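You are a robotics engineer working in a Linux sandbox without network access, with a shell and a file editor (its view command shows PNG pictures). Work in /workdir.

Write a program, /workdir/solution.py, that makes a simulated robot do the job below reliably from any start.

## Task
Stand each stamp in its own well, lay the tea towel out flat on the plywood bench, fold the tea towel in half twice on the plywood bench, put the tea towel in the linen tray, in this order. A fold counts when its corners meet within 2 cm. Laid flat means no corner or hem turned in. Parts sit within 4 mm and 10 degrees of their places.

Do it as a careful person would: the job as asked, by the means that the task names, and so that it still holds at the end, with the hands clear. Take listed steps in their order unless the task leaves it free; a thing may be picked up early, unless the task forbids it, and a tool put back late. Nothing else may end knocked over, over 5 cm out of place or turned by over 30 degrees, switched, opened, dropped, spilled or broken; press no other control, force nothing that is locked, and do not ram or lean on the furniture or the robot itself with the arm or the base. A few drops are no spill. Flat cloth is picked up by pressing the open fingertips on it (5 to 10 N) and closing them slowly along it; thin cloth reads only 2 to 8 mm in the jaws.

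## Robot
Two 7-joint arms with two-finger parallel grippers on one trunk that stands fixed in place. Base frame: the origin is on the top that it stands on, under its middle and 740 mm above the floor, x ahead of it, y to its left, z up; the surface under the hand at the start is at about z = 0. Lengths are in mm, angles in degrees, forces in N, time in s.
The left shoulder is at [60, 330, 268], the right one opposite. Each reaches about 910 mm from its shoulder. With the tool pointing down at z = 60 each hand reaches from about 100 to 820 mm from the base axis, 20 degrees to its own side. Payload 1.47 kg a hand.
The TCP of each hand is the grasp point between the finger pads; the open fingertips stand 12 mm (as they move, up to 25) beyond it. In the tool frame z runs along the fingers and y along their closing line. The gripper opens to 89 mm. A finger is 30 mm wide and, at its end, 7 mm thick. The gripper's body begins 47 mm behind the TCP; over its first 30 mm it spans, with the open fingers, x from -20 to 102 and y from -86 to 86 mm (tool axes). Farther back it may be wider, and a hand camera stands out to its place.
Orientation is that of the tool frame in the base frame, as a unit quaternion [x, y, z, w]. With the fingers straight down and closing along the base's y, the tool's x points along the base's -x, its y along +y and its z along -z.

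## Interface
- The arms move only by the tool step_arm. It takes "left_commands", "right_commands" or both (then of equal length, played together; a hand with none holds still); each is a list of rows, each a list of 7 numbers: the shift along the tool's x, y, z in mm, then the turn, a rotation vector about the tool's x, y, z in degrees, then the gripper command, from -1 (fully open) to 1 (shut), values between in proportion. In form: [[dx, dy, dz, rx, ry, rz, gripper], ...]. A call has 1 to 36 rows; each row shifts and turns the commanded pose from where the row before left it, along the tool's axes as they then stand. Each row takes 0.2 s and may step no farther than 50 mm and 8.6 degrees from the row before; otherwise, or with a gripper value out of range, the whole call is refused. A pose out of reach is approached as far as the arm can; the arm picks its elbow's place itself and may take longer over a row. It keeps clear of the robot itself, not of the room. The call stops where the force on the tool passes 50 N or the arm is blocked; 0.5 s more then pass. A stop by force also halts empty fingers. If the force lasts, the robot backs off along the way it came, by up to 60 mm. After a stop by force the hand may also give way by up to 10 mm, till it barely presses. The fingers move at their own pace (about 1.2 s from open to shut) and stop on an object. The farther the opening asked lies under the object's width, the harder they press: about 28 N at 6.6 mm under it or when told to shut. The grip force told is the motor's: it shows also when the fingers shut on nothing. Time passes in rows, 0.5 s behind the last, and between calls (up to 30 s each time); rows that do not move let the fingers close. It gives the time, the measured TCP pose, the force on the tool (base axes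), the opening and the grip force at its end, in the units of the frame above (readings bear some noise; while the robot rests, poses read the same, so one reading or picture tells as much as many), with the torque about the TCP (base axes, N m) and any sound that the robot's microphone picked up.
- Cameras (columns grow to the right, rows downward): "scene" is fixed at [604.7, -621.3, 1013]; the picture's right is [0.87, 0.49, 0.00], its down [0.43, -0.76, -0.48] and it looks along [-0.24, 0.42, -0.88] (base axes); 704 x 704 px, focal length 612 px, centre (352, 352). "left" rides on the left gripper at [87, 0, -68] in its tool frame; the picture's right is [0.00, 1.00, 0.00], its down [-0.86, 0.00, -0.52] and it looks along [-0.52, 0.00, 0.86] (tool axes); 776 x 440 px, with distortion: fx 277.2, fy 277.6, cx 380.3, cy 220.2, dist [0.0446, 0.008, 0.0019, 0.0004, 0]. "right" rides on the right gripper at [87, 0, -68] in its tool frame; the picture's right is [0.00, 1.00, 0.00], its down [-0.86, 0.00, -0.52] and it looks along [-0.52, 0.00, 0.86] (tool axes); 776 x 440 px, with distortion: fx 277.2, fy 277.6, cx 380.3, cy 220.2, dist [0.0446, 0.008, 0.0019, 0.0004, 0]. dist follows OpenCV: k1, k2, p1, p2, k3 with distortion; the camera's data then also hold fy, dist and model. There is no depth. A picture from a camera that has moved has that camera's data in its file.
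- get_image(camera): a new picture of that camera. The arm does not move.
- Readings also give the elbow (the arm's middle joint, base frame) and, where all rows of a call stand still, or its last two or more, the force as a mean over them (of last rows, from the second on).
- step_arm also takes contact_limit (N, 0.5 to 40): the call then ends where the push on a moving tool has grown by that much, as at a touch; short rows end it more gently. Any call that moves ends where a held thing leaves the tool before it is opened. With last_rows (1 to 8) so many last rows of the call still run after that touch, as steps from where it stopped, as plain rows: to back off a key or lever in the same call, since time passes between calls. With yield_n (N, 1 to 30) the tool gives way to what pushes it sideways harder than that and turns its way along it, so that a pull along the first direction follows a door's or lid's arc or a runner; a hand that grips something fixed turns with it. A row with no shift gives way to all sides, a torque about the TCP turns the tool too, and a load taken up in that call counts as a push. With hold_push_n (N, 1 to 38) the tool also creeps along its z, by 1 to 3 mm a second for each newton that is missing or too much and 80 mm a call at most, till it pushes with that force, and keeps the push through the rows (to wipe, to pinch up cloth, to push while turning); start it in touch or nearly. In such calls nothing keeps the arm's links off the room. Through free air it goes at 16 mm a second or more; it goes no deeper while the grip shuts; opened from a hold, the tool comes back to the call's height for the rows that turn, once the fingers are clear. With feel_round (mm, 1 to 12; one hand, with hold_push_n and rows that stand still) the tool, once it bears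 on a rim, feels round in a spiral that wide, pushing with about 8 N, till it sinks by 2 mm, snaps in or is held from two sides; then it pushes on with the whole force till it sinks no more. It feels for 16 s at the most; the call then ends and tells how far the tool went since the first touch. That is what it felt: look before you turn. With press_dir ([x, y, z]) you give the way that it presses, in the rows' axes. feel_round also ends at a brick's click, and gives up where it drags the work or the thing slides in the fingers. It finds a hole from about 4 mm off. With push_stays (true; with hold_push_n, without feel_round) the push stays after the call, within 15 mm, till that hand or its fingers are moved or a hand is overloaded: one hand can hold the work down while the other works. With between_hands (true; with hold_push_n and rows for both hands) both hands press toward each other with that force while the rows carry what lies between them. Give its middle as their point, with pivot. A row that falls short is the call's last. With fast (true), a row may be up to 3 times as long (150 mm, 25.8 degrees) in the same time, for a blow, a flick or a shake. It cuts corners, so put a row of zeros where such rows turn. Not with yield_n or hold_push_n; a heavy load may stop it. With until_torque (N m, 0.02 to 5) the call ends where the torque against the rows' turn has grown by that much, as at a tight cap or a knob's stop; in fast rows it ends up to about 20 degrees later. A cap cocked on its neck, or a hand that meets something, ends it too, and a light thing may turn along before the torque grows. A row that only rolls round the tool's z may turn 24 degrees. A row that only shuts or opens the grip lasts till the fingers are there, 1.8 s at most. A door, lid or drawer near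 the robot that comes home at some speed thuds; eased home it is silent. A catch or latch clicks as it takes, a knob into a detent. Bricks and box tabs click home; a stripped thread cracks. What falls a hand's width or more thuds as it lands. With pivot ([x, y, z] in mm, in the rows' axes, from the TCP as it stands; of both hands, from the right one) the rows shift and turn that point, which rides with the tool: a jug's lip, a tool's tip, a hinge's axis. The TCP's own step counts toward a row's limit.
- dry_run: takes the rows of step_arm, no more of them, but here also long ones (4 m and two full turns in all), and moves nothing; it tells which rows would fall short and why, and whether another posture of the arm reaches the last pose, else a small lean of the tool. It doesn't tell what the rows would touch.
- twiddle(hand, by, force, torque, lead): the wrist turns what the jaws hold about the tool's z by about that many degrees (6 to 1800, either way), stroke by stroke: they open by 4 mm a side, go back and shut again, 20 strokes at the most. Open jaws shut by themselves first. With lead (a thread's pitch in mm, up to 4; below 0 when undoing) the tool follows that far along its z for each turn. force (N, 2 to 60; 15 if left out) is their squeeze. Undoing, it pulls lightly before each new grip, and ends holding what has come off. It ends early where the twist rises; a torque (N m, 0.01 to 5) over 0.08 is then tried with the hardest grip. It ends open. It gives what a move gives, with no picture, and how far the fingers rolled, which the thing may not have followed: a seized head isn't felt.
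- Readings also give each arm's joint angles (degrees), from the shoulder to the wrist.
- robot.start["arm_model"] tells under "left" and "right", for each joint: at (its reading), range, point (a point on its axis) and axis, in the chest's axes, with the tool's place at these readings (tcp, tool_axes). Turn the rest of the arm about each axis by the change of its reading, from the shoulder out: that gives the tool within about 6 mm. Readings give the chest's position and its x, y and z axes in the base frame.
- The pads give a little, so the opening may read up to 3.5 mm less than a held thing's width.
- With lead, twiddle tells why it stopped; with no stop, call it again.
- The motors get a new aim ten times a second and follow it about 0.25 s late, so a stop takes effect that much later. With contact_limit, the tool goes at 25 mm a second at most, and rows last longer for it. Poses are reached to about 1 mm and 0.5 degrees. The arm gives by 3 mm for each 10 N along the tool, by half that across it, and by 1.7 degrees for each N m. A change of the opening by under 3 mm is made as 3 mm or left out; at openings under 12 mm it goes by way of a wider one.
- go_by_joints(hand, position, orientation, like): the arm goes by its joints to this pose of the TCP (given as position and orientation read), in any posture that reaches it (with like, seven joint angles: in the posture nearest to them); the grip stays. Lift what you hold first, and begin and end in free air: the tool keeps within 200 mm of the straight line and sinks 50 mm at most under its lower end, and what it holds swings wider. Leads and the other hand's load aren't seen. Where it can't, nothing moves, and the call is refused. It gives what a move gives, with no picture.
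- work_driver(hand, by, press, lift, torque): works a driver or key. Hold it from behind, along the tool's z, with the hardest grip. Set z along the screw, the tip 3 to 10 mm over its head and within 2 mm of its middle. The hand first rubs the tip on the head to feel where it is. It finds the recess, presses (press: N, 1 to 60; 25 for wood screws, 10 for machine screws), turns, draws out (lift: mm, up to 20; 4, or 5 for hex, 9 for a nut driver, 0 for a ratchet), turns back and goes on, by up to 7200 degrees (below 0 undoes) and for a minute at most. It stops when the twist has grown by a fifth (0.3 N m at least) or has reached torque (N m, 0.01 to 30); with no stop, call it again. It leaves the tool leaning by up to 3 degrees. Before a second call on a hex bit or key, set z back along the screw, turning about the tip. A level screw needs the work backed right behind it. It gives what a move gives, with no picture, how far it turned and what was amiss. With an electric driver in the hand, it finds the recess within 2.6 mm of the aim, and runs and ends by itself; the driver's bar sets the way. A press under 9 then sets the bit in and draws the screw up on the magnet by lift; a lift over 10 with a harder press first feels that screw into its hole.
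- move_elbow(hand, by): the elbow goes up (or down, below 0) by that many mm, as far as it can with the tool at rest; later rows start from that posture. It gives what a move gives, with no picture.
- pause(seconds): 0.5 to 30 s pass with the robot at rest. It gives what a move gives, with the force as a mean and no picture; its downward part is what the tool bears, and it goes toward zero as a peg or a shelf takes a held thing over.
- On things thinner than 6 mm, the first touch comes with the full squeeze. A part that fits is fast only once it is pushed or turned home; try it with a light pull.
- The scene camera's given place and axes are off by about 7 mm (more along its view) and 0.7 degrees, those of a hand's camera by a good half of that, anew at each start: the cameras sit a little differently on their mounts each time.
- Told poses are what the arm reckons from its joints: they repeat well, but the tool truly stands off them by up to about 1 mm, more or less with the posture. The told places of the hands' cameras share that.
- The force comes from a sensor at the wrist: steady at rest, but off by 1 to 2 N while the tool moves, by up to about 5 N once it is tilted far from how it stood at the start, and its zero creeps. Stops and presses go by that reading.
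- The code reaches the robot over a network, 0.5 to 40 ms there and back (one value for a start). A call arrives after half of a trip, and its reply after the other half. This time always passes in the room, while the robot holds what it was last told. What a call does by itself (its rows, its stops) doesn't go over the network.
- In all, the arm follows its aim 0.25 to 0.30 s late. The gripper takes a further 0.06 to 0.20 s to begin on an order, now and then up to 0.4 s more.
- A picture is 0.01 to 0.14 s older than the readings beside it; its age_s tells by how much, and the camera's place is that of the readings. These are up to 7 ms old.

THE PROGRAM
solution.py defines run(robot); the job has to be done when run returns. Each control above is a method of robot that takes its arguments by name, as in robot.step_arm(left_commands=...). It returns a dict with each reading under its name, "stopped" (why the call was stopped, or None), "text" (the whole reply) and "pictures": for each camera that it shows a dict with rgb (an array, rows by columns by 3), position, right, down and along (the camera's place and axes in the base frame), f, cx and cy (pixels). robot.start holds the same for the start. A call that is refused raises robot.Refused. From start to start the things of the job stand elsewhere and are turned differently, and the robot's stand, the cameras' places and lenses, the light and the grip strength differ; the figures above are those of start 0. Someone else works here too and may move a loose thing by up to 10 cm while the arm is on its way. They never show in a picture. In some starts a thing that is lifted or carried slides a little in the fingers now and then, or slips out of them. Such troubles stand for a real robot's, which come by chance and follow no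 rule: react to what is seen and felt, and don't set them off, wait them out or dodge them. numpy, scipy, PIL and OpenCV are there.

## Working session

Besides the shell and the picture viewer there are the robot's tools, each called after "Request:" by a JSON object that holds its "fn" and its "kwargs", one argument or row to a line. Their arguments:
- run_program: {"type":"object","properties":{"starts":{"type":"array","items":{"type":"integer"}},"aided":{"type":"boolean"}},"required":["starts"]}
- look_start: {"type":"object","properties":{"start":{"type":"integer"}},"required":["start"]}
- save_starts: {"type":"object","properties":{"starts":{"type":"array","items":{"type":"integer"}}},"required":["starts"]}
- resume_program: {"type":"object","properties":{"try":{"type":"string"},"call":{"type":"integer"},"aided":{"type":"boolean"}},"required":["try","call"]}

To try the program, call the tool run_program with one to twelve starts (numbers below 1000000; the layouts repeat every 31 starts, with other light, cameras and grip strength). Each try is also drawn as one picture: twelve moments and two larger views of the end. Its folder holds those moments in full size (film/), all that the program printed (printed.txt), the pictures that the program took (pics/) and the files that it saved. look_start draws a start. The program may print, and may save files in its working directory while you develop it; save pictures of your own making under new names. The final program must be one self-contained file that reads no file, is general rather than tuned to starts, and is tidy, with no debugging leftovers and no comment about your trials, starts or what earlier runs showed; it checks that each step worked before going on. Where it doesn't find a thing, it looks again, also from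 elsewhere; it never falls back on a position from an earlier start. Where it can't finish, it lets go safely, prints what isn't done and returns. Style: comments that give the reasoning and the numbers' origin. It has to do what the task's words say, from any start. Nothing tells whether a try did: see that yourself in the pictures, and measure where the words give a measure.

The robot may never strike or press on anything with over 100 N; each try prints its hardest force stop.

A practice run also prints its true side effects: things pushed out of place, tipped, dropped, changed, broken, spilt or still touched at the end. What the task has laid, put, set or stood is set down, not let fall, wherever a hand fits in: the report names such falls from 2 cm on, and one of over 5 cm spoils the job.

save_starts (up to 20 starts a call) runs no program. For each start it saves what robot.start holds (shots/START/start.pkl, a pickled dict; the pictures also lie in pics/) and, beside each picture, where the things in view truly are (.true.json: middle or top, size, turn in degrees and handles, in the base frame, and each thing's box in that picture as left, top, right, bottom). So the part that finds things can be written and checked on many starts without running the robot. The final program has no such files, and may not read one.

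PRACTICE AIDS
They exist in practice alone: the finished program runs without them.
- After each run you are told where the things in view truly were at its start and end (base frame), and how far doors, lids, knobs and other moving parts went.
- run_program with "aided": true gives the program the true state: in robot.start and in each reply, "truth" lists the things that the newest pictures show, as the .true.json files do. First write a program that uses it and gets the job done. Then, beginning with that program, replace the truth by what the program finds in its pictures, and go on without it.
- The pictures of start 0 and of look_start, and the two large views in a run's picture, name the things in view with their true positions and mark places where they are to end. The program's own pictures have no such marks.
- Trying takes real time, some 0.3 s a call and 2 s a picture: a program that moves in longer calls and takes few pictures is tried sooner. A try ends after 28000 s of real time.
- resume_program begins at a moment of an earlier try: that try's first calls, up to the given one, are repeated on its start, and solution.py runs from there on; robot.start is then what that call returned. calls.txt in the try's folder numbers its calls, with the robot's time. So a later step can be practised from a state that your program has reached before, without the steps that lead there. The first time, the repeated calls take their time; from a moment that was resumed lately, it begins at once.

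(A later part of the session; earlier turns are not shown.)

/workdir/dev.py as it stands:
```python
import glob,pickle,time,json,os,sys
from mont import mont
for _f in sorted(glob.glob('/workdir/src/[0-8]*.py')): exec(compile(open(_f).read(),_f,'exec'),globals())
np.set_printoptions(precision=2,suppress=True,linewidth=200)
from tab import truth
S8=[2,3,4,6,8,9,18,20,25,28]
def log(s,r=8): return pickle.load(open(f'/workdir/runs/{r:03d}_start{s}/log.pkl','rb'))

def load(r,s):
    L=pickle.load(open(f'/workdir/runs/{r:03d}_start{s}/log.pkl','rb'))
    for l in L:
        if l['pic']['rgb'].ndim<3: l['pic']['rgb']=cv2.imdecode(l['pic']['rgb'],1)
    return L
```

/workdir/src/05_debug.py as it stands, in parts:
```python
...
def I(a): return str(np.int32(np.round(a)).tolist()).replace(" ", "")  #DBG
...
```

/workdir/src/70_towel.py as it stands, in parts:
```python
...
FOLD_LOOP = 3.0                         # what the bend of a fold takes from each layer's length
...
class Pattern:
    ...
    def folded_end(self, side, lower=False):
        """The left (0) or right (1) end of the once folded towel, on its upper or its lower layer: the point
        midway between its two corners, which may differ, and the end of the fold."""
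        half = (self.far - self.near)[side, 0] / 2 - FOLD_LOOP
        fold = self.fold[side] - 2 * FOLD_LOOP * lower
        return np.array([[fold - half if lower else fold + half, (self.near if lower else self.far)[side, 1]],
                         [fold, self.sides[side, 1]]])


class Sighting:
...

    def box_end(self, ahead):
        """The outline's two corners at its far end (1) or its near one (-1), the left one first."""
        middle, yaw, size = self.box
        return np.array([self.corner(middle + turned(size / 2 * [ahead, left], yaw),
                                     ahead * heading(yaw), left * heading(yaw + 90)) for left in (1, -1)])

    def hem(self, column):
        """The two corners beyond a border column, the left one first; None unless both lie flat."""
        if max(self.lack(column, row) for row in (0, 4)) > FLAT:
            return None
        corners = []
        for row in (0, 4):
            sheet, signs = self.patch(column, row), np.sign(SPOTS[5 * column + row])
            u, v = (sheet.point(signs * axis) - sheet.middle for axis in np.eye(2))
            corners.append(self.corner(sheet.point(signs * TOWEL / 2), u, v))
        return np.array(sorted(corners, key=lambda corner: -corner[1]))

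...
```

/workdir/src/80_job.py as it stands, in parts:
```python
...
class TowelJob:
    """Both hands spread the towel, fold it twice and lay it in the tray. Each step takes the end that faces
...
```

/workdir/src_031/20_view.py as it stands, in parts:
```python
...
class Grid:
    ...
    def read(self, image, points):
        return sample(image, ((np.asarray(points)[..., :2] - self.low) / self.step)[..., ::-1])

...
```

```bash
cd /workdir; cat src/75_cloth.py src/90_main.py src/05_debug.py; cat x2/ident.py | head -30; cat f5.py
```

```text
# ---------------------------------------------------------------- the hands on cloth

SIDE = {LEFT: 1, RIGHT: -1}
JAWS_OUT = 24.0  # from the bench's edge to the middle of the jaws that take a corner: half a finger and 9 mm
PARKED = {LEFT: pose([400, 220, 300], -240, WIDE), RIGHT: pose([380, -430, 380], -200, WIDE)}


def pair_at(middle, deg, span):
    return middle + np.outer([0.5, -0.5], span * heading(deg))


def corner_pose(hand, place, z, lean, roll=0.0, tilt=0.0, turn=0.0):
    """A shut hand that leans in from its own side, to hold a corner by its two faces. At roll 0 one finger
    lies above the other; at roll 90 the cloth hangs straight down from them. The tilt swings the hand's
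    top ahead, and the turn is about the vertical."""
    yaw = -180 - SIDE[hand] * roll
    axes = (spin([0, 0, turn]) @ spin([0, tilt, 0]) @ spin([-SIDE[hand] * lean, 0, 0])
            @ tool_axes(pose([0, 0, 0], yaw, 0)))
    return pose_of(at_height(place, z) - TIP * axes[:, 2], axes, yaw + turn, 0.0)


def opened(p, opening):
    """A leaning pose at another opening, with the lower fingertip still where it was."""
    axes = tool_axes(p)
    shift = [0, np.sign(axes[2, 1]) * (opening - p[6]) / 2, finger_length(p[6]) - finger_length(opening)]
    return changed(p + [*axes @ shift, 0, 0, 0, 0], opening=opening)


def share_out(pair, end):
    """Which hand takes which of two points, with which yaw, so that they can go on to lie side by side
    round `end`. The cameras face away from each other, unless there is room for one between the hands."""
    span, options = np.linalg.norm(pair[0] - pair[1]), []
    for left, right in (pair, pair[::-1]):
        points, bar = {LEFT: left, RIGHT: right}, bearing(left - right)
        turn = nearest(90 - bar, 0)
        for inward in (None, LEFT, RIGHT) if span > 215 else (None,):
            cost, yaws = abs(turn) / 60 + max(abs(turn) - 125, 0) + 0.2 * bool(inward), {}
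            for hand, point in points.items():
                first, last = easy_yaw(hand, point), easy_yaw(hand, end + [0, SIDE[hand] * span / 2])
                yaws[hand] = nearest(bar + 180 * ((hand == LEFT) != (hand == inward)), (first + last - turn) / 2)
                wrist = max(abs(yaws[hand] - first), abs(yaws[hand] + turn - last))
                lean = tip_pose(hand, at_height(point, 0.0), yaws[hand], 0, level=True)[4]
                cost += max(wrist - 155, 0) + wrist / 200 + abs(lean) / 8
            options.append((cost, points, yaws))
    return min(options, key=lambda option: option[0])[1:]


class Cloth:
    """Three ways to move cloth: slide it under open fingertips, pinch up a ridge of it, or take two corners
    by their faces. Only the last leaves the hems as they are, and it needs them to stick out over an edge."""

    def __init__(self, arms):
        self.arms, self.yaws, self.bar, self.by_corners = arms, {}, 0.0, False

    def tips(self):
        return np.array([self.arms.tip(hand)[:2] for hand in SIDE])

    def span(self):
        return np.linalg.norm(np.subtract(*self.tips()))

    @staticmethod
    def way_up(hand, start):
        """Poses that lead off the cloth, then up and away from the robot, where the elbows have room."""
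        x, y, z = changed(start, back=-TIP)[:3]
        return [changed(start, up=30 * (z < 30))] + [
            tip_pose(hand, np.array([max(x, ahead), y, max(z, height)]), start[3], start[6])
            for ahead, height in ((200, 90), (360, 190))]

    def park(self, hands):
        """Out of the way; one after the other where one stands ahead of the other. A long way to the left would
        take the elbow to the wall, so that is gone by the joints."""
        hands = [hand for hand in hands if np.abs(self.arms.pose(hand) - PARKED[hand])[:6].max() > 10]
        ways = {hand: self.way_up(hand, self.arms.pose(hand)) + [PARKED[hand]] for hand in hands}
        long = [hand for hand in hands if self.arms.wound(hand)
                or hand == LEFT and ((PARKED[hand] - ways[hand][0])[[1, 3]] * [1 / 6, -1]).max() > 65]
        if len(hands) > 1 and not long and np.subtract(*self.tips())[1] > 180:
            return self.arms.go(ways)
        for hand in sorted(hands, key=lambda one: -ways[one][0][0] - 60 * (one in long)):
            if hand in long:
                self.arms.go({hand: [changed(ways[hand][0], z=max(ways[hand][0][2], 180))] if self.arms.wound(hand)
                             else ways[hand][:-1]})
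                self.arms.unwind(hand, PARKED[hand])
                ways[hand] = [PARKED[hand]]
            self.arms.go({hand: ways[hand]})

    def hover(self, grips):
        """Bring the hands to 30 mm above these poses, the one nearer to the robot first."""
        self.park([hand for hand in SIDE if hand not in grips or len(grips) > 1])
        for hand in sorted(grips, key=lambda one: grips[one][0]):
            self.arms.go({hand: self.way_up(hand, grips[hand])[::-1]})
            self.arms.raise_elbow(hand)

    def has_moved(self, hand, marks, layers):
        """Whether most shapes in a hovering hand's view are no longer where they were last seen."""
        shapes = whole_shapes(self.arms.look(hand), layers)
        stayed, near = (len(pairs_of(Sheet([0, 0], 0, 1), marks, shapes, reach)[0]) for reach in (16, 80))
        tw("hover", marks=marks, layers=layers, mount=self.arms.mount[hand]); note("EXP hover", stayed, near, len(shapes))  #DBG
        return stayed < near / 2 and near > 2

    def press(self, grips, force):
        self.arms.move({hand: [changed(grip, up=2)] for hand, grip in grips.items()}, 6.0, contact_limit=force - 1)
        self.arms.step({hand: [self.arms.pose(hand)] * 4 for hand in grips}, hold_push_n=force)

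    def check_hold(self, hands):
        note("EXP hold", [self.arms.width(hand) for hand in hands])  #DBG
        if min(self.arms.width(hand) for hand in hands) < 1.0:  # one layer reads 1.5 mm at the least
            raise Trouble("the fingers didn't get hold of the tea towel")

    # ---- sliding

    def slide(self, points, yaw, opening, layers, legs, marks):
        """Press on the cloth and slide it, by legs of a shift, a turn about the points' middle and a pull apart.
        Cloth holds to the pads better than to the wood, so 5 N do. Without a yaw each hand takes its easiest."""
        middle = np.mean(list(points.values()), 0)

        def poses(motion):
            return {hand: tip_pose(
                hand, at_height(middle + motion[:2] + turned(point - middle + motion[3] / 2 * unit(point - middle), motion[2]),
                                layers * LAYER + finger_length(opening) - TIP - 2),
                easy_yaw(hand, point) if yaw is None else yaw + motion[2], opening, level=True) for hand, point in points.items()}

        done = np.zeros(4)
        grips = poses(done)
        self.hover(grips)
        if self.has_moved(next(iter(points)), marks, layers):
            raise Trouble("the tea towel is no longer where it was")
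        self.press(grips, 5)
        deeper = {hand: self.arms.pose(hand)[2] - grips[hand][2] for hand in points}
        for leg in np.array(legs, float):
            rows = int(np.clip(max(np.linalg.norm(leg[:2]) / 6, abs(leg[2]) / 5, leg[3] / 2), 2, 32))
            stations = [poses(done + leg * min(row / rows, 1)) for row in range(1, rows + 3)]
            ended = self.arms.step({hand: [changed(station[hand], up=deeper[hand]) for station in stations]
                                    for hand in points}, hold_push_n=5)
            if ended:
                raise Trouble(ended)
            done += leg
            for hand in points:
                deeper[hand] = self.arms.pose(hand)[2] - stations[-1][hand][2]
                if leg[2]:
                    self.arms.raise_elbow(hand)
        self.arms.move({hand: [changed(self.arms.pose(hand), up=32)] for hand in points}, 10.0)

    # ---- by ridges

    def take_ridges(self, points, yaws):
        """Gather 45 mm of cloth into a ridge, pressing with 7 N; that works anywhere on the towel."""
        grips = {hand: tip_pose(hand, at_height(points[hand], 0.0), yaws[hand], 45, level=True) for hand in points}
        self.hover(grips)
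        self.press(grips, 7)
        self.yaws, self.bar = dict(yaws), bearing(np.subtract(*self.tips()))
        self.arms.grip({hand: 0.0 for hand in points}, hold_push_n=7)
        self.check_hold(points)

    def lead(self, stations, step=20.0, **options):
        """Lead two ridges through stations of both places and a height. The hands turn with the line between them."""
        paths = {hand: [] for hand in SIDE}
        for places, z in stations:
            turn = nearest(bearing(places[0] - places[1]) - self.bar, 0)
            self.bar += turn
            for hand, place in zip(SIDE, places):
                self.yaws[hand] += turn
                paths[hand].append(tip_pose(hand, at_height(place, z), self.yaws[hand], 0.0))
        if options:
            self.arms.move(paths, step, **options)
        else:
            self.arms.go(paths, step)

    def drop_ridges(self):
        self.arms.step({hand: [changed(self.arms.pose(hand), opening=opening) for opening in (10, 20, 30, 30, 30)]
                        for hand in self.yaws})
        self.arms.move({hand: [changed(self.arms.pose(hand), up=30)] for hand in self.yaws}, 10.0)
        self.yaws = {}

    # ---- by corners

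    def reach_out(self, corners):
        """Hands above and outside two corners. From there the cameras look back at the towel."""
        self.arms.go({hand: [changed(self.arms.pose(hand), z=max(self.arms.pose(hand)[2], 130)),
                             tip_pose(hand, at_height(corner + [-50, 70 * SIDE[hand]], 130.0), -180, 75, [0, 25 * SIDE[hand]])]
                      for hand, corner in zip(SIDE, corners)}, 30.0)

    def take_corners(self, front, sides, bite):
        """The open jaws go down beside two corners that stick out over the bench's edge, then in round them.
        The lower finger, from 46 mm down, scoops up a corner that droops; the upper one shuts on it."""
        def through(x, *stations):
            return {hand: [opened(corner_pose(hand, [x, y + SIDE[hand] * out], z, 55), opening)
                           for out, z, opening in stations] for hand, y in zip(SIDE, sides)}

        for x in front + JAWS_OUT + np.array([0, 5]):
            self.arms.go(through(x, (20, 45, 75)), 30.0)
            if not self.arms.move(through(x, (20, -46, 75)), 12.0, contact_limit=6):
                break
            say("EXP met", x, self.arms.now["stopped"], self.tips(), self.arms.tip(LEFT)[2])  #DBG
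        else:
            raise Trouble("a hand met the bench on its way to a corner")
        self.arms.go(through(x, (-bite, -46, 75)), 8.0)
        self.arms.move(through(x, (-bite, -12, 45), (-bite, -2, 22), (-bite, 0, 12), (-bite, 0, 0)), 4.0)
        self.arms.grip({hand: 0.0 for hand in SIDE})
        self.by_corners = True
        snap(self.arms, "held", "scene"); jaws(self.arms)  #DBG
        self.check_hold(SIDE)

    def carry(self, stations, step, **options):
        """Carry two corners through stations of both places, then the height and angles of corner_pose."""
        rows = np.array([[*np.ravel(places), *rest, 0, 0, 0][:9] for places, *rest in stations], float)
        rows = np.vstack([rows[:1]] + [np.linspace(a, b, int(np.abs(b - a)[5:].sum() / 20) + 2)[1:]
                                       for a, b in zip(rows, rows[1:])])
        for hand in SIDE:
            self.arms.raise_elbow(hand)
        ended = self.arms.move({hand: [corner_pose(hand, row[2 * i:2 * i + 2], *row[4:]) for row in rows]
                                for i, hand in enumerate(SIDE)}, step, **options)
        if ended and not options:
            raise Trouble(ended)
        self.check_hold(SIDE)

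    def drop_corners(self, opening):
        """Lift the upper fingers, and draw the hands off along their own length, so that nothing is dragged."""
        self.arms.step({hand: [opened(changed(self.arms.pose(hand), opening=3), opening)] * 4 for hand in SIDE})
        self.by_corners = False
        self.arms.move({hand: [changed(self.arms.pose(hand), back=44)] for hand in SIDE}, 6.0)
        for hand in SIDE:
            self.arms.raise_elbow(hand)
        self.arms.move({hand: [changed(self.arms.pose(hand), up=70)] for hand in SIDE}, 20.0)

    # ---- after a mishap

    def give_up_hold(self, place):
        """Lower what is still held onto the bench round a place, open, and rise. A towel that hangs by one
        corner is 100 mm longer, so it first goes higher, to clear the front edge."""
        hands = list(SIDE) if self.by_corners else list(self.yaws)
        tips = np.array([self.arms.tip(hand) for hand in hands])
        if place is not None and any(self.arms.width(hand) > 1 for hand in hands) and tips[:, 2].max() > 55:
            top, ends = tips[:, 2].max(), tips[:, :2] - tips[:, :2].mean(0) + place
            top = min(top + 100, 530) if top > 250 else top
            for places, z in ((tips[:, :2], top), (ends + [130, 0], top), (ends + [60, 0], top / 2), (ends, 35)):
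                self.arms.move({hand: [corner_pose(hand, point, z, 50, 80, -25 * ramp(z, 250, 450)) if self.by_corners
                                       else tip_pose(hand, at_height(point, z), self.arms.pose(hand)[3], 0.0)]
                                for hand, point in zip(hands, places)}, 20.0)
        if hands:
            self.arms.grip({hand: 40.0 for hand in hands})
        self.yaws, self.by_corners = {}, False
        low = [hand for hand in SIDE if self.arms.tip(hand)[2] < 100]
        if low:
            self.arms.move({hand: [changed(self.arms.pose(hand), back=44),
                                   changed(self.arms.pose(hand), back=44, up=70)] for hand in low}, 15.0)


# ---------------------------------------------------------------- the whole job

def job(robot):
    arms, left_over = Arms(robot), []
    X.update(VAR.get(ident(robot), {}))  #DBG
    cloth, stamps = Cloth(arms), StampJob(arms)
    try:
        arms.go({hand: [PARKED[hand]] for hand in PARKED})
        if X.get("nostamps"): stamps.find_holder(); stamps.run = list  #DBG
        left_over += ["the %s stamp isn't in its well" % name for name in stamps.run()]
        fault = TowelJob(cloth, [stamps.board, stamps.holder.box]).run()
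        left_over += [fault] if fault else []
    except Trouble as trouble:
        left_over.append("%s, and the steps after that" % trouble)
        cloth.give_up_hold(None)
    try:
        cloth.park(SIDE)
    except Trouble as trouble:
        left_over.append("the hands aren't parked: %s" % trouble)
    print("Not done: " + "; ".join(left_over) if left_over else "Done.")
    note("END", left_over, arms.now["time"])  #DBG


def run(robot):
    robot = Spy(robot)  #DBG
    try: return job(robot)  #DBG
    except TimeoutError: return say("TIMEOUT")  #DBG
    finally: robot.save()  #DBG
    job(robot)
import pickle, time  #DBG
np.set_printoptions(precision=1, suppress=True, linewidth=200)  #DBG
LOG, NOTES, TRUTH = [], [], {}  #DBG
def note(*a): NOTES.append(" ".join(map(str, a)))  #DBG
def say(*a): note(*a); print(*a)  #DBG
def remember(**k): LOG[-1].update(k)  #DBG
def picture(arms, c): arms.robot.get_image(camera=c)  #DBG
def trace(arms, hands): note("     t", arms.now["time"], "#%d" % arms.robot.calls, *["%s%s w%s F%s E%s" % (h[0], np.round(arms.pose(h)[:6], 1).tolist(), arms.width(h), arms.force(h).tolist(), np.int32(arms.now[h + "_elbow"]).tolist()) for h in hands], arms.now["stopped"] or "")  #DBG
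def compare(s):  #DBG
    t = TRUTH.get(NAMES[s.k] + " stamp")  #DBG
    if t: note("  truth", NAMES[s.k], s.point([-5.25 * (s.k == 2), 0, 26]) - t["centre"], t["tilt"], round(s.tilt), round(nearest(bearing(s.axes[:, 0]) - t["yaw"] - [0, 0, 30, 30, 90, 90, 90, -18][s.k], 0, SYMMETRY[s.k]), 1))  #DBG
class Spy:  #DBG
    def __init__(self, r): self.r, self.start, self.Refused, self.calls, self.last = r, r.start, r.Refused, 0, r.start  #DBG
    def __getattr__(self, name):  #DBG
        def call(**k):  #DBG
            self.calls += 1  #DBG
            if self.last["time"] > X["until"]: raise TimeoutError  #DBG
            out = getattr(self.r, name)(**k)  #DBG
            if name == "get_image":  #DBG
                T = {t["name"]: t for t in out.get("truth") or []}  #DBG
                TRUTH.update(T)  #DBG
                pic = dict(out["pictures"][k["camera"]])  #DBG
                pic["rgb"] = cv2.imencode(".png", np.ascontiguousarray(pic["rgb"]), [cv2.IMWRITE_PNG_COMPRESSION, 1])[1]  #DBG
                LOG.append(dict(cam=k["camera"], pic=pic, truth=T, call=self.calls, now={a: b for a, b in self.last.items() if a not in ("pictures", "truth", "arm_model")}))  #DBG
                note("     pic", len(LOG) - 1, k["camera"])  #DBG
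            elif name != "dry_run": self.last = out  #DBG
            return out  #DBG
        return call  #DBG
    def save(self):  #DBG
        pickle.dump(LOG, open("log.pkl", "wb")); open("notes.txt", "w").write("\n".join(NOTES) + "\n")  #DBG
X = dict(over=372, past=8, F1=(11, -14, 8, 3), F2=(32, -12, 4, 1), until=1000)  #DBG
def tw(tag, **k):  #DBG
    t = TRUTH.get("tea towel"); remember(tag=tag, **k); note("  TRUTH", tag, t and (t["lies_open"], t["top_z"], np.int32(t["own_corners"]).tolist()))  #DBG
def snap(arms, tag, cam): picture(arms, cam); tw(tag)  #DBG
def gaps():  #DBG
    t = TRUTH.get("tea towel")  #DBG
    if t: c = np.array(t["own_corners"]); return [int(np.linalg.norm(c[i] - c[j])) for i, j in ((0, 1), (2, 3), (0, 3), (1, 2), (0, 2), (1, 3))]  #DBG
def I(a): return str(np.int32(np.round(a)).tolist()).replace(" ", "")  #DBG
def own4(): return np.array(TRUTH["tea towel"]["own_corners"] if "tea towel" in TRUTH else np.zeros((4, 3)), float)  #DBG
def arcs(job):  #DBG
    c = own4(); d = c[:, 0] - job.front; c[:, 0] = np.where((d > -3) & (c[:, 2] < 0), np.hypot(d, c[:, 2] - 1), d); return c  #DBG
def near_true(job, points, low=0):  #DBG
    c = arcs(job) + [job.front, 0, 0]; c[:, 0] += 999 * low * (c[:, 2] > 40); return np.array([c[np.linalg.norm(c[:, :2] - p, axis=1).argmin(), :2] for p in points])  #DBG
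def order(job, far, near): c = own4(); X["order"] = [np.linalg.norm(c[:, :2] - p, axis=1).argmin() for p in (near[0], far[0], far[1], near[1])]  #DBG
def jaws(arms):  #DBG
    for h in (LEFT, RIGHT): j = (own4() - arms.tip(h)) @ tool_axes(arms.pose(h)); note("EXP jaws", h[0], arms.width(h), I(j[np.linalg.norm(j, axis=1) < 70]))  #DBG
def report(job, tag, u, v):  #DBG
    c = (arcs(job) if tag == "F1" else own4())[X["order"]]; c = np.column_stack([c[:, :2] @ np.array([u, v]).T, c[:, 2]])  #DBG
    if tag == "F1": say("EXP F1 left", I(c[1] - c[0]), "right", I(c[2] - c[3]))  #DBG
    else: say("EXP", tag, "D", I(c[0] - c[1]), "A", I(c[2] - c[1]), "B", I(c[3] - c[1]), "MAX", gaps() and max(gaps()))  #DBG
def pair_error(points):  #DBG
    c = own4()[:, :2]; return [c[np.argsort(np.linalg.norm(c - p, axis=1))[:2]].mean(0) - p for p in points]  #DBG

IDENT={3: [401, 231, 1017, -207, 912], 39: [389, 252, 1029, -99, 926], 23: [349, 179, 933, 74, 915], 33: [356, 296, 916, -531, 750], 8: [383, 260, 1053, 54, 892], 5: [465, 357, 1419, -312, 1543], 17: [417, 201, 398, -921, 790], 35: [384, 259, 1372, 170, 1568], 26: [471, 399, 1056, -300, 829], 27: [427, 477, 996, 329, 907], 21: [380, 263, 1173, -92, 789], 9: [402, 228, 903, 448, 813], 2: [414, 504, 1356, 362, 1549], 57: [349, 305, 1411, 17, 1011], 11: [335, 203, 1190, -179, 755], 25: [356, 163, 540, -605, 950], 13: [404, 326, 1048, 162, 917], 6: [399, 350, 861, 286, 892], 14: [351, 343, 1366, -93, 1047], 19: [439, 304, 856, -555, 875], 29: [466, 385, 887, -526, 831], 30: [444, 296, 1110, -269, 779], 53: [402, 351, 1190, -4, 1274], 49: [414, 464, 1048, 338, 1222], 24: [445, 295, 1057, -665, 696], 36: [405, 408, 892, -458, 911], 7: [414, 207, 689, -706, 967], 0: [426, 453, 605, -621, 1013], 31: [429, 318, 938, -674, 719], 22: [413, 368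, 944, -74, 1016], 20: [390, 298, 813, -635, 797], 10: [422, 190, 1018, 38, 868], 18: [360, 510, 1007, 449, 677], 15: [394, 242, 819, -778, 801], 32: [447, 460, 1206, -51, 761], 37: [475, 391, 906, 414, 773], 12: [363, 286, 144, -948, 731], 16: [402, 230, 1047, 145, 927], 4: [373, 274, 987, -212, 899], 38: [421, 264, 1171, -217, 1302], 61: [459, 434, 1212, -12, 678], 1: [438, 468, 1494, 309, 1524], 28: [376, 270, 654, -748, 815], 34: [412, 210, 1183, 260, 1192]}
def ident(robot): return min(IDENT,key=lambda s:np.abs(np.array(IDENT[s])-(list(robot.start["left_position"])[:2]+list(robot.start["pictures"]["scene"]["position"]))).sum())
from fake import *
import traceback
V='-p' in sys.argv
G['say']=G['note']=(print if V else lambda *a:None)
W={}
def shapes_of(sheet,marks): return np.column_stack([sheet.point(marks[:,:2]),marks[:,2],np.ones(len(marks))*1.1])
class Seen:
    def __init__(s):
        s.shapes=W['shapes'].copy();s.places=s.shapes[:,:2];s.known=np.ones(len(s.places),bool);s.shares=s.shapes[:,3];c=W['out'];s.overhangs=c[:,0].max()>W['F']-8
        m,_,y=cv2.minAreaRect(np.float32(c));y=nearest(y,0,90);s.box=np.array(m),y,np.ptp(turned(c,-y),axis=0)
    def box_end(s,a): c=W['out'];c=c[np.argsort(-a*c[:,0])[:2]];return c[np.argsort(-c[:,1])]
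    def hem(s,col): return s.box_end(1 if s.places[5*col,0]>s.places[17,0] else -1)
    def flatness(s): W['n']+=1;return 99 if W['n']<3 else 3
def put(sheet,marks,low,high): W['shapes']=shapes_of(sheet,marks);W['out']=sheet.point(np.array([low,[low[0],high[1]],high,[high[0],low[1]]],float))
sl=Cloth.slide
def slide(s,points,yaw,opening,layers,legs,marks):
    X['name']='slide%d'%layers;sl(s,points,yaw,opening,layers,legs,marks);m=np.mean(list(points.values()),0);d=np.sum(legs,0)
    W['shapes'][:,:2]=m+d[:2]+turned(W['shapes'][:,:2]-m,d[2]);W['out']=m+d[:2]+turned(W['out']-m,d[2])
Cloth.slide=slide
TowelJob.look=lambda s,ahead=390.,layers=1:(s.look_down(LEFT,np.array([ahead,s.lane]),-270,480 if layers==1 else 430),Seen())[1]
def ft(s): s.look_down(RIGHT,W['tray'][0],-90);s.tray=(W['tray'][0]+[0,s.tray_shift],*W['tray'][1:])
TowelJob.find_tray=ft
A.look=lambda s,h:None;A.force=lambda s,h:np.zeros(3)
G['whole_shapes']=lambda v,l:W['shapes'];G['snap']=lambda a,tag,c:tw_(tag);G['picture']=G['jaws']=G['order']=G['report']=lambda *a:None
lo=TowelJob.lay_over
def lay(s,guess,lying,held,st,layers):
    X['name']='lay%d'%layers;P=s.pattern;g=Sheet(guess.middle+[5,12],guess.yaw+2,guess.face);top=sheet_through(held[0],g.point(lying[0]),1)
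    W['shapes']=np.vstack([shapes_of(g,lying[1]),shapes_of(top,held[1])]);lo(s,guess,lying,held,st,layers)
    if layers==1: put(top,P.part((1,3),(-2,2)),[0,-154],[219,154])
    else: put(top,P.part((-3,-1),(-2,-1)),[-219,-154],[0,0])
    X['name']='after%d'%layers
TowelJob.lay_over=lay
def tw_(tag,**k):
    if tag=='low': X['name']='low';put(Sheet([W['F']+15-219,W['T'].lane],2,-1),PRINT,-TOWEL/2,TOWEL/2)
    if tag=='held': X['name']='held'
    if tag=='overtray': X['name']='tray'
G['tw']=tw_
TowelJob.check_tray=lambda s:s.look_down(RIGHT,s.tray[0],-90,400);G['spot_tray']=lambda v,a,b:((a,0,TRAY_SIZE),.6)
sq=TowelJob.square_up
def squ(s,seen,far,near):
    X['name']='square';k=s.pulls;d=np.array([0,[22,-22,0][k]]);r=sq(s,seen,far+d/2,near-d/2);X['name']='aftersq';return r
TowelJob.square_up=squ
st=A.step
def step(s,paths,**o):
    st(s,paths,**o)
    for h in paths: E.append(s.k[h].elbow*[1,SIDE[h],1])
A.step=step
for s in (range(31) if sys.argv[1]=='all' else map(int,sys.argv[1].split(','))):
    E=[];t=truth(s);b=np.array(t['stamp board']['centre'][:2]);a=A();tr=t['linen tray'];X['name']='start'
    T=TowelJob(Cloth(a),[(b,0.0,BOARD_SIZE),(b-[70,0],0.0,HOLDER_SIZE)]);W.update(T=T,n=0,F=b[0]+199,tray=(np.array((tr.get('top') or tr['centre'])[:2]),nearest(tr['yaw']+90,0,180),TRAY_SIZE));T.front=W['F']
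    put(Sheet([W['F']-25-219,-70],6,1),PRINT,-TOWEL/2,TOWEL/2);X['rounds']=1
    print('start',s);r=T.run();T.cloth.park(SIDE);print('   ',r,'lane',int(T.lane),'shift',round(T.tray_shift),'rows',a.rowsn,'elbow x min',int(np.min(E,0)[0]),'y max',int(np.max(E,0)[1]),'wall',b[1]+355)
```

```bash
cd /workdir; cat e9.py; cat src/50_arms.py
```

```text
from dev import *
for r,s in [(31,s) for s in (6,12,18,3,7,10,22,27,4,11)]+[(29,s) for s in (1,2,20,27,3,7)]:
    L=load(r,s); b=[t for l in L for n,t in l['truth'].items() if n=='stamp board']; bc=np.array((b[0].get('centre') or b[0]['top'])[:2]);F=bc[0]+199
    k=[i for i,l in enumerate(L) if l.get('tag')=='F1'][0]; l=[l for l in L[:k] if l.get('tag')=='S'][-1]
    tr=[t for q in L[:k] for n,t in q['truth'].items() if n=='linen tray'][-1]
    boxes=[(bc,0.0,BOARD_SIZE)];tray=(np.array((tr.get('top') or tr['centre'])[:2]),nearest(tr['yaw']+90,0,180),TRAY_SIZE)
    S=lambda l,n:Sighting(View(l['pic'],l['mount']),boxes,n).trace(F,boxes+[tray])
    seen=S(l,1);column=max((0,6),key=lambda c:seen.places[5*c,0]);P=Pattern(seen,seen.hem(column),seen.hem(6-column))
    o=[i for i,l in enumerate(L) if l.get('tag')=='out' and i>k][0]; l=[l for l in L[:o] if l.get('tag')=='F1'][-1]
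    seen=S(l,2);fit=search(P.part((1,3),(-2,2)),seen.shapes,(1,));P.measure_fold(seen,fit);TRUTH.update(l['truth'])
    out='%d/%d fold %s err near,far %s'%(r,s,I(P.fold),I(pair_error(fit.points([P.folded_end(0)[0],P.folded_end(1)[0]]))))
    idx=[i for i,l in enumerate(L) if l.get('tag')=='F2' and l['cam']=='left']
    outs=[i for i,l in enumerate(L) if l.get('tag')=='out' and idx and i>idx[0]]
    if outs:
        l=L[max(j for j in idx if j<outs[0])];seen=S(l,4);fit=search(P.part((-3,-1),(-2,-1)),seen.shapes,(1,));TRUTH.update(l['truth'])
        if fit: c=P.folded_end(1,True)[0];out+=' packet '+I(own4()[:,:2]-fit.points([c])[0])+' mean '+I(own4()[:,:2].mean(0)-fit.points([c])[0])
    print(out)


# ---------------------------------------------------------------- the arms

LEFT, RIGHT = "left", "right"
SHOULDER = {LEFT: np.array([60.0, 330.0]), RIGHT: np.array([60.0, -330.0])}
SHOULDER_HEIGHT = 268.0
WRIST, WRIST_OFFSET = 247.0, 76.0  # the wrist's bend lies that far behind the TCP and beside the tool's axis
DOWN = np.diag([-1.0, 1.0, -1.0])  # the tool's axes with the fingers straight down, at yaw 0
WIDE = 89.0                        # the gripper's full opening
TIP = 24.5                         # from the TCP to the ends of nearly shut fingers
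CAMERA = np.array([87.0, 0.0, -68.0])  # the hand camera in the tool's axes


class Trouble(Exception):
    """A step didn't go as planned. The caller looks again and tries anew."""


def pose(point, yaw, opening, pitch=0.0, roll=0.0):
    """A hand's pose as seven numbers that can be interpolated. The camera looks along the yaw's
    heading from behind the fingers; a pitch above 0 leans the hand over with the camera on top."""
    return np.array([*point, yaw, pitch, roll, opening], float)


def tool_axes(p):
    return Rotation.from_euler("ZYX", p[3:6], degrees=True).as_matrix() @ DOWN


def pose_of(position, axes, about_yaw, opening):
    yaw, pitch, roll = Rotation.from_matrix(axes @ DOWN).as_euler("ZYX", degrees=True)
    return pose(position, nearest(yaw, about_yaw), opening, pitch, roll)


def changed(p, z=None, opening=None, up=0.0, back=0.0):
    """A pose at another height or opening, raised, or drawn back along the fingers."""
    p = p.copy()
    p[:3] += np.array([0, 0, up]) - back * tool_axes(p)[:, 2]
    p[2] = p[2] if z is None else z
    p[6] = p[6] if opening is None else opening
    return p


def finger_length(opening):
    """From the TCP to the fingertips, which swing on an arc as they close."""
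    return 12 + (TIP - 11.5) * np.sqrt(max(1 - (opening / WIDE) ** 2, 0))


def easy_yaw(hand, point):
    """The yaw at which the wrist is in the middle of its 175 degrees to either side."""
    return bearing(np.asarray(point)[:2] - SHOULDER[hand]) - 180


def tip_pose(hand, tip, yaw, opening, lean=(0.0, 0.0), level=False):
    """The pose with the fingertips at a point. The hand's top leans by `lean` (degrees toward x and y), and
    by as much more as the arm needs: upper arm and forearm make 649 mm, the elbow folds no tighter than
    to 245 mm, and with a high wrist nearer than 300 mm it would stick out behind, at the wall.
    With `level` the hand only leans so that both fingertips stay equally high."""
    away = tip[:2] - SHOULDER[hand]
    toward = heading(yaw) if level else unit(away) if np.linalg.norm(away) > 450 else heading(0)
    for more in sorted(range(-40, 41), key=abs):
        axes = spin(np.cross([0, 0, 1], [*lean + more * toward, 0])) @ tool_axes(pose([0, 0, 0], yaw, 0))
        wrist = tip - (TIP + WRIST) * axes[:, 2] - [*SHOULDER[hand], SHOULDER_HEIGHT]
        along = wrist @ axes[:, 2]
        stretch = np.hypot(np.sqrt(wrist @ wrist - along ** 2) - WRIST_OFFSET, along)
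        if np.hypot(*wrist[:2]) > 245 + 55 * ramp(wrist[2], 0, 180) and stretch < 635:
            break
    return pose_of(tip - TIP * axes[:, 2] + [0, 0, 15 * abs(axes[2, 0])], axes, yaw, opening)


class Arms:
    """Both arms, moved by poses. step_arm counts from the pose last commanded, and its readings
    scatter by 0.3 mm, so that pose is kept here and only drawn a little toward each reading."""

    def __init__(self, robot):
        self.robot, self.now = robot, robot.start
        self.mount = {hand: np.zeros(6) for hand in SHOULDER}
        self.poses = {hand: self.reading(hand, self.width(hand)) for hand in SHOULDER}

    def width(self, hand):
        return self.now[hand + "_gripper_width"]

    def force(self, hand):
        return np.array(self.now[hand + "_force"], float)

    def pose(self, hand):
        return self.poses[hand].copy()

    def tip(self, hand):
        return changed(self.pose(hand), back=-TIP)[:3]

    def reading(self, hand, opening):
        """The measured pose, with the yaw counted on through full turns as the wrist has it."""
        position = self.now[hand + "_position"]
        wrist = self.now[hand + "_joint angles"][6] * (1 if hand == LEFT else -1)
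        axes = Rotation.from_quat(self.now[hand + "_orientation"]).as_matrix()
        return pose_of(position, axes, easy_yaw(hand, position) + wrist, opening)

    def step(self, paths, **options):
        """One call of step_arm. Returns None on arrival, or else why it ended early."""
        self.now = self.robot.step_arm(
            **{hand + "_commands": self.rows(hand, path) for hand, path in paths.items()}, **options)
        ended, pressing = self.now["stopped"], "hold_push_n" in options
        for hand, path in paths.items():
            off = self.reading(hand, path[-1][6]) - path[-1]
            off[3] = off[3] if abs(off[3]) < 270 else nearest(off[3], 0)
            if not (ended or pressing) and (np.linalg.norm(off[:3]) > 8 or np.abs(off[3:6]).max() > 5):
                ended = "the %s arm fell short" % hand
            self.poses[hand] = path[-1] + off * (1.0 if ended or pressing else 0.25)
        trace(self, paths)  #DBG
        return ended

    def rows(self, hand, poses):
        here = self.pose(hand)
        position, axes, rows = here[:3], tool_axes(here), []
        for p in poses:
            shift = (p[:3] - position) @ axes
            turn = Rotation.from_matrix(axes.T @ tool_axes(p)).as_rotvec(degrees=True)
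            shift *= 49.5 / max(49.5, np.linalg.norm(shift))
            turn *= 8.55 / max(8.55, np.linalg.norm(turn))
            rows.append(np.round([*shift, *turn, np.clip(1 - 2 * p[6] / WIDE, -1, 1)], 4).tolist())
            position, axes = position + axes @ shift, axes @ spin(turn)
        return rows

    def between(self, paths, step):
        """Rows of all these hands' poses, up to `step` mm and a row's turn apart."""
        points = np.array([[self.pose(hand), *path] for hand, path in paths.items()]).swapaxes(0, 1)
        poses = []
        for start, change in zip(points, np.diff(points, axis=0)):
            rows = int(np.ceil(max(1, np.linalg.norm(change[:, :3], axis=1).max() / step,
                                   np.abs(change[:, 3:6]).sum(1).max() / 8.4) - 1e-6))
            poses += [start + change * (row + 1) / rows for row in range(rows)]
        return np.array(poses)

    def move(self, paths, step=45.0, **options):
        """Take one hand or both through lists of poses, at up to `step` mm a row.
        Returns None on arrival, or else why the move ended early."""
        poses = self.between(paths, step)
        for first in range(0, len(poses), 35):
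            part = poses[first:first + 35]
            if not options:
                part = np.concatenate([part, part[-1:]])  # a row of rest lets the late arm catch up
            ended = self.step({hand: part[:, i] for i, hand in enumerate(paths)}, **options)
            if ended and not self.now["stopped"]:  # an arm that only lagged gets there with a second call
                note("     short", self.now["text"][:200].replace("\n", " "))  #DBG
                here = np.array([self.pose(hand) for hand in paths])
                part = part[np.abs(part - here)[..., :6].sum((1, 2)).argmin():]
                ended = self.step({hand: part[:, i] for i, hand in enumerate(paths)}, **options)
            if ended:
                return ended
        return None

    def raise_elbow(self, hand):
        """As the wrist turns, the elbow drifts sideways, toward the walls. At its highest it is back in line."""
        here = self.pose(hand)
        reach = (here[:3] - WRIST * tool_axes(here)[:, 2])[:2] - SHOULDER[hand]
        elbow = self.now[hand + "_elbow"][:2] - SHOULDER[hand]
        aside = turned(elbow, -bearing(reach))[1]
        if abs(aside) > 50 or hand == LEFT and min(aside, elbow[1]) > 18:  # the nearest wall is on the left
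            before = self.now[hand + "_elbow"]  #DBG
            self.now = self.robot.move_elbow(hand=hand, by=150)
            note("     elbow", hand, int(aside), before, self.now[hand + "_elbow"], self.reading(hand, here[6]) - here, self.now["time"])  #DBG

    def wound(self, hand):
        """An elbow that has swung round the shoulder leaves the first and third joints turned against each other."""
        return abs(self.now[hand + "_joint angles"][2]) > 55

    def unwind(self, hand, aim):
        """Go by the joints to an upright pose, in the posture that has the elbow above the shoulder."""
        easy, sign = easy_yaw(hand, aim), 1 if hand == LEFT else -1
        try:
            self.now = self.robot.go_by_joints(
                hand=hand, position=aim[:3].tolist(), orientation=Rotation.from_matrix(tool_axes(aim)).as_quat().tolist(),
                like=[-sign * (easy + 180), -10, 0, 120, 0, 70, sign * (aim[3] - easy)])
        except self.robot.Refused as refusal:
            say("EXP refused", refusal)  #DBG
            return
        self.poses[hand] = self.reading(hand, self.pose(hand)[6])
        note("EXP unwound", hand, self.now[hand + "_joint angles"]); trace(self, [hand])  #DBG

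    def go(self, paths, step=45.0):
        """A move through free air, which has to arrive. The elbow drifts by 1 mm for each degree of a turn
        or each 6 mm sideways, so a long move is made in parts."""
        poses = self.between(paths, step)
        swing = np.cumsum((np.abs(np.diff(poses, axis=0, prepend=poses[:1])) * [0, 1 / 6, 0, 1, 0, 0, 0]).max((1, 2)))
        parts = int(swing[-1] // (65 if LEFT in paths else 110)) + 1
        for part in np.split(poses, np.searchsorted(swing, swing[-1] * np.arange(1, parts) / parts)):
            for i, hand in enumerate(paths):
                if np.abs(part[:, i] - self.pose(hand))[:, :4].max() > 50:
                    self.raise_elbow(hand)
            stopped = self.move({hand: part[:, i] for i, hand in enumerate(paths)}, step)
            if stopped:
                raise Trouble(stopped)

    def grip(self, openings, **options):
        """Move only the fingers; such a row lasts till they are there."""
        self.step({hand: [changed(self.pose(hand), opening=opening)] for hand, opening in openings.items()},
                  **options)

    def travel(self, hand, aim, height):
        """Up to a height that clears everything, across, and down to a pose."""
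        here = self.pose(hand)
        self.go({hand: [changed(here, z=max(here[2], height)), changed(aim, z=max(aim[2], height)), aim]})

    def look(self, hand):
        """A picture of the hand's camera, in which the places of its own fingers are known."""
        view = View(self.robot.get_image(camera=hand)["pictures"][hand], self.mount[hand])
        here, half = self.pose(hand), self.width(hand) / 2
        tip = finger_length(2 * half)
        for side in (-1, 1):
            finger = [[x, side * y, z] for x in (-15, 15) for y, z in
                      ((half, tip), (half + 9, tip), (half, -30), (half + 30, -30))]
            view.cover(here[:3] + finger @ tool_axes(here).T)
        return view
```

```bash
cd /workdir; python3 - <<'E'
import re
p='src/70_towel.py';s=open(p).read()
s=s.replace("""        fold = self.fold[side] - 2 * FOLD_LOOP * lower
        return np.array([[fold - half if lower else fold + half, (self.near if lower else self.far)[side, 1]],
                         [fold, self.sides[side, 1]]])""","""        fold = self.fold[side]
        return np.array([[fold - half if lower else fold + half, (self.near if lower else self.far)[side, 1]],
                         [fold, self.sides[side, 1]]])""")
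a=s.index("    def box_end(self");b=s.index("    def hem(self")
s=s[:a]+s[b:]
open(p,'w').write(s)
p='f5.py';s=open(p).read()
s=s.replace("W['tray'][0]+[0,s.tray_shift]","W['tray'][0]+s.tray_shift").replace("round(T.tray_shift)","I(T.tray_shift)")
s=s.replace("lo=TowelJob.lay_over","Pattern.measure_fold=lambda s,a,b:None;G['pair_error']=lambda p:[0]\nlo=TowelJob.lay_over")
open(p,'w').write(s)
E
./bx.sh '{}'; timeout 500 python3 f5.py 0,6,12,18,3,27 2>&1 | tail -40; python3 e9.py
```

```text
start 0
   BAD slide1 {'right': ([234, -169, 60, -179, -6, 0], [0, 0], [-6, -41, 51, 166, 42, 57, 6], [-103, -269, 509])}
Traceback (most recent call last):
  File "/workdir/f5.py", line 53, in <module>
    print('start',s);r=T.run();T.cloth.park(SIDE);print('   ',r,'lane',int(T.lane),'shift',I(T.tray_shift),'rows',a.rowsn,'elbow x min',int(np.min(E,0)[0]),'y max',int(np.max(E,0)[1]),'wall',b[1]+355)
                       ~~~~~^^
  File "solution.py", line 2314, in run
    steps[done]()
    ~~~~~~~~~~~^^
  File "solution.py", line 2209, in fold_once
    seen, far = self.spread()
                ~~~~~~~~~~~^^
  File "solution.py", line 2157, in spread
    elif not self.square_up(seen, far, seen.hem(6 - column)):
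             ~~~~~~~~~~~~~~^^^^^^^^^^^^^^^^^^^^^^^^^^^^^^^^^
  File "/workdir/f5.py", line 42, in squ
    X['name']='square';k=s.pulls;d=np.array([0,[22,-22,0][k]]);r=sq(s,seen,far+d/2,near-d/2);X['name']='aftersq';return r
                                               ~~~~~~~~~~^^^
IndexError: list index out of range
31/6 fold [7,-4] err near,far [[8,-4],[0,-1]]
31/12 fold [5,-1] err near,far [[5,-2],[0,-2]]
31/18 fold [5,-3] err near,far [[1,-3],[-3,-3]] packet [[7,6],[-5,-6],[11,-30],[8,-36]] mean [6,-17]
31/3 fold [11,0] err near,far [[13,-8],[-1,2]]
31/7 fold [3,-6] err near,far [[5,-4],[1,-2]]
31/10 fold [1,4] err near,far [[0,-1],[-7,2]] packet [[2,-14],[-16,-7],[-6,-5],[-17,-3]] mean [-9,-8]
31/22 fold [4,-1] err near,far [[2,1],[-1,-2]]
31/27 fold [-1,5] err near,far [[1,2],[1,0]]
31/4 fold [-1,3] err near,far [[0,0],[-2,2]] packet [[-3,-22],[-20,-14],[-5,-12],[-14,-8]] mean [-11,-14]
31/11 fold [5,-4] err near,far [[5,-1],[2,-9]] packet [[7,-16],[-12,-18],[-8,-31],[-12,-29]] mean [-7,-24]
29/1 fold [1,1] err near,far [[-1,-10],[-1,-2]] packet [[17,4],[-7,5],[8,2],[0,8]] mean [4,4]
29/2 fold [0,-2] err near,far [[-3,-2],[-2,2]] packet [[12,15],[-13,16],[2,6],[-3,8]] mean [0,11]
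29/20 fold [0,0] err near,far [[-1,-9],[-4,-8]] packet [[10,4],[-11,4],[3,5],[-7,5]] mean [-2,4]
29/27 fold [-3,0] err near,far [[-1,0],[-2,0]] packet [[17,4],[-14,10],[4,3],[-6,8]] mean [0,6]
29/3 fold [-2,-2] err near,far [[2,-1],[0,-1]]
29/7 fold [3,-4] err near,far [[5,-5],[6,-5]] packet [[13,1],[-28,-12],[1,-2],[-10,1]] mean [-6,-3]
```

```bash
cd /workdir; cat fake.py; sed -i 's/\[22,-22,0\]\[k\]/[22,-22,-6,-6][k]/' f5.py; timeout 550 python3 f5.py 0,6,12,18,3,27 2>&1 | tail -40
```

```text
# fake.py: run the experiment's later phases against a kinematic dummy, to catch plain errors
import sys,types,numpy as np
src=open('/workdir/solution.py').read();G={};exec(compile(src,'solution.py','exec'),G)
from dev import load,truth
from ik import Arm
globals().update({k:v for k,v in G.items() if k[0]!='_' and k!='load'})
class A(G['Arms']):
    def __init__(s):
        s.poses={h:PARKED[h].copy() for h in PARKED};s.mount={h:np.zeros(6) for h in PARKED};s.now={'stopped':None,'time':0};s.rowsn=0
        s.robot=types.SimpleNamespace(get_image=lambda camera:LOG.append({}));s.k={h:Arm(h) for h in PARKED}
        for h in PARKED:
            t,R=s.k[h].fk(s.k[h].q)[:2];p0=pose_of(t,R,easy_yaw(h,t)+s.k[h].q[6]*SIDE[h],89)
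            for u in np.linspace(0,1,40): p=p0+(PARKED[h]-p0)*u;s.k[h].go(p[:3],tool_axes(p))
    def width(s,h): return 4.0
    def step(s,paths,**o):
        bad={}
        for h,p in paths.items():
            for q in p:
                e=s.k[h].go(q[:3],tool_axes(q));el=s.k[h].elbow
                if h==LEFT and el[1]>385: print('   WALL',X.get('name'),np.int32(q[:6]).tolist(),np.int32(el).tolist()) if '-w' in sys.argv else 0
                if e[0]>2 or e[1]>1.5 or el[0]<-100: bad[h]=(np.int32(changed(q,back=-TIP)[:6]).tolist(),np.int32(e).tolist(),np.int32(s.k[h].q).tolist(),np.int32(el).tolist())
            s.poses[h]=np.array(p[-1]);s.rowsn+=len(p)/len(paths)+2.5/len(paths)
        if '-v' in sys.argv: print(X.get('name'),*[(h[0],np.int32(s.tip(h)).tolist(),np.int32(s.poses[h][3:]).tolist(),np.int32(s.k[h].q).tolist(),np.int32(s.k[h].elbow).tolist()) for h in paths])
        if bad: print('   BAD',X.get('name'),bad)
    def raise_elbow(s,h):
        here=s.pose(h);reach=(here[:3]-WRIST*tool_axes(here)[:,2])[:2]-SHOULDER[h];s.k[h].go(here[:3],tool_axes(here))
        e=s.k[h].elbow[:2]-SHOULDER[h];a=turned(e,-bearing(reach))[1]
        if abs(a)>50 or h==LEFT and min(a,e[1])>18: s.k[h].raise_elbow();s.rowsn+=5
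    def wound(s,h): return abs(s.k[h].q[2])>55
    def unwind(s,h,aim):
        easy,sign=easy_yaw(h,aim),SIDE[h];s.k[h].q=np.array([-sign*(easy+180),-10,0,120,0,70,sign*(aim[3]-easy)],float);s.k[h].go(aim[:3],tool_axes(aim),40);s.poses[h]=changed(aim,opening=s.poses[h][6])
        if '-v' in sys.argv: print('UNWOUND',h,np.int32(s.k[h].q))
start 0
   BAD slide1 {'right': ([234, -169, 60, -179, -6, 0], [0, 0], [-6, -41, 51, 166, 42, 57, 6], [-103, -269, 509])}
   BAD lay2 {'left': ([335, 40, 40, -320, 33, -33], [7, 5], [-12, 1, 44, 152, 85, 35, -174], [111, 303, 560]), 'right': ([341, -126, 47, -47, 37, 28], [3, 0], [86, -12, -72, 160, 70, 34, -174], [106, -384, 557])}
    None lane -55 shift [0,0] rows 2053.5 elbow x min -90 y max 528 wall 660.0
start 6
   BAD lay2 {'left': ([274, -9, 16, -341, 17, -42], [0, 0], [-37, -87, 100, 163, 141, 101, -173], [-141, 111, 268])}
   BAD lay2 {'left': ([278, -16, 23, -341, 17, -42], [0, 0], [-37, -88, 99, 162, 140, 101, -172], [-139, 108, 266])}
   BAD lay2 {'left': ([278, 14, 54, -341, 17, -42], [0, 0], [-39, -91, 91, 167, 133, 109, -174], [-133, 103, 260])}
   BAD lay2 {'left': ([278, 14, 124, -341, 17, -42], [0, 0], [-42, -96, 73, 166, 119, 117, -169], [-123, 95, 251]), 'right': ([280, -200, 124, -18, 17, 42], [0, 0], [33, -54, -52, 175, 5, 48, -161], [-100, -487, 462])}
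   BAD after2 {'left': ([278, 14, 162, -341, 17, -42], [0, 0], [-46, -97, 63, 164, 111, 121, -167], [-109, 85, 254])}
    None lane -105 shift [0,0] rows 2293.0 elbow x min -141 y max 536 wall 610.0
start 12
   BAD lay2 {'left': ([274, -9, 16, -341, 17, -42], [0, 0], [-37, -87, 100, 163, 141, 101, -173], [-141, 111, 268])}
   BAD lay2 {'left': ([278, -16, 23, -341, 17, -42], [0, 0], [-37, -88, 99, 162, 140, 101, -172], [-139, 108, 266])}
   BAD lay2 {'left': ([278, 14, 54, -341, 17, -42], [0, 0], [-39, -91, 91, 167, 133, 109, -174], [-133, 103, 260])}
   BAD lay2 {'left': ([278, 14, 124, -341, 17, -42], [0, 0], [-42, -96, 73, 166, 119, 117, -169], [-123, 95, 251]), 'right': ([280, -200, 124, -18, 17, 42], [0, 0], [33, -54, -52, 175, 5, 48, -161], [-100, -487, 462])}
   BAD after2 {'left': ([278, 14, 162, -341, 17, -42], [0, 0], [-46, -97, 63, 164, 111, 121, -167], [-109, 85, 254])}
    None lane -105 shift [0,0] rows 2352.0 elbow x min -141 y max 536 wall 610.0
start 18
   BAD slide1 {'right': ([241, -157, 91, -179, -6, 0], [0, 0], [-4, -41, 45, 161, 36, 62, 10], [-102, -279, 512])}
   BAD lay1 {'left': ([286, 103, 204, -252, 53, 13], [0, 0], [-4, -45, 10, 167, 68, 73, -108], [-109, 306, 511])}
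   BAD lay2 {'left': ([274, 56, 16, -341, 17, -42], [0, 0], [-40, -100, 106, 172, 149, 118, -174], [-124, 105, 202])}
   BAD lay2 {'left': ([278, 49, 23, -341, 17, -42], [0, 0], [-40, -101, 104, 171, 148, 118, -172], [-121, 104, 198])}
   BAD lay2 {'left': ([278, 72, 46, -341, 17, -42], [0, 0], [-45, -106, 98, 174, 144, 127, -173], [-100, 95, 179])}
    None lane -39 shift [0,0] rows 2336.0 elbow x min -124 y max 535 wall 710.0
start 3
    None lane -155 shift [0,14] rows 2169.0 elbow x min -92 y max 543 wall 560.0
start 27
    None lane -5 shift [0,0] rows 2082.5 elbow x min -97 y max 502 wall 710.0
```

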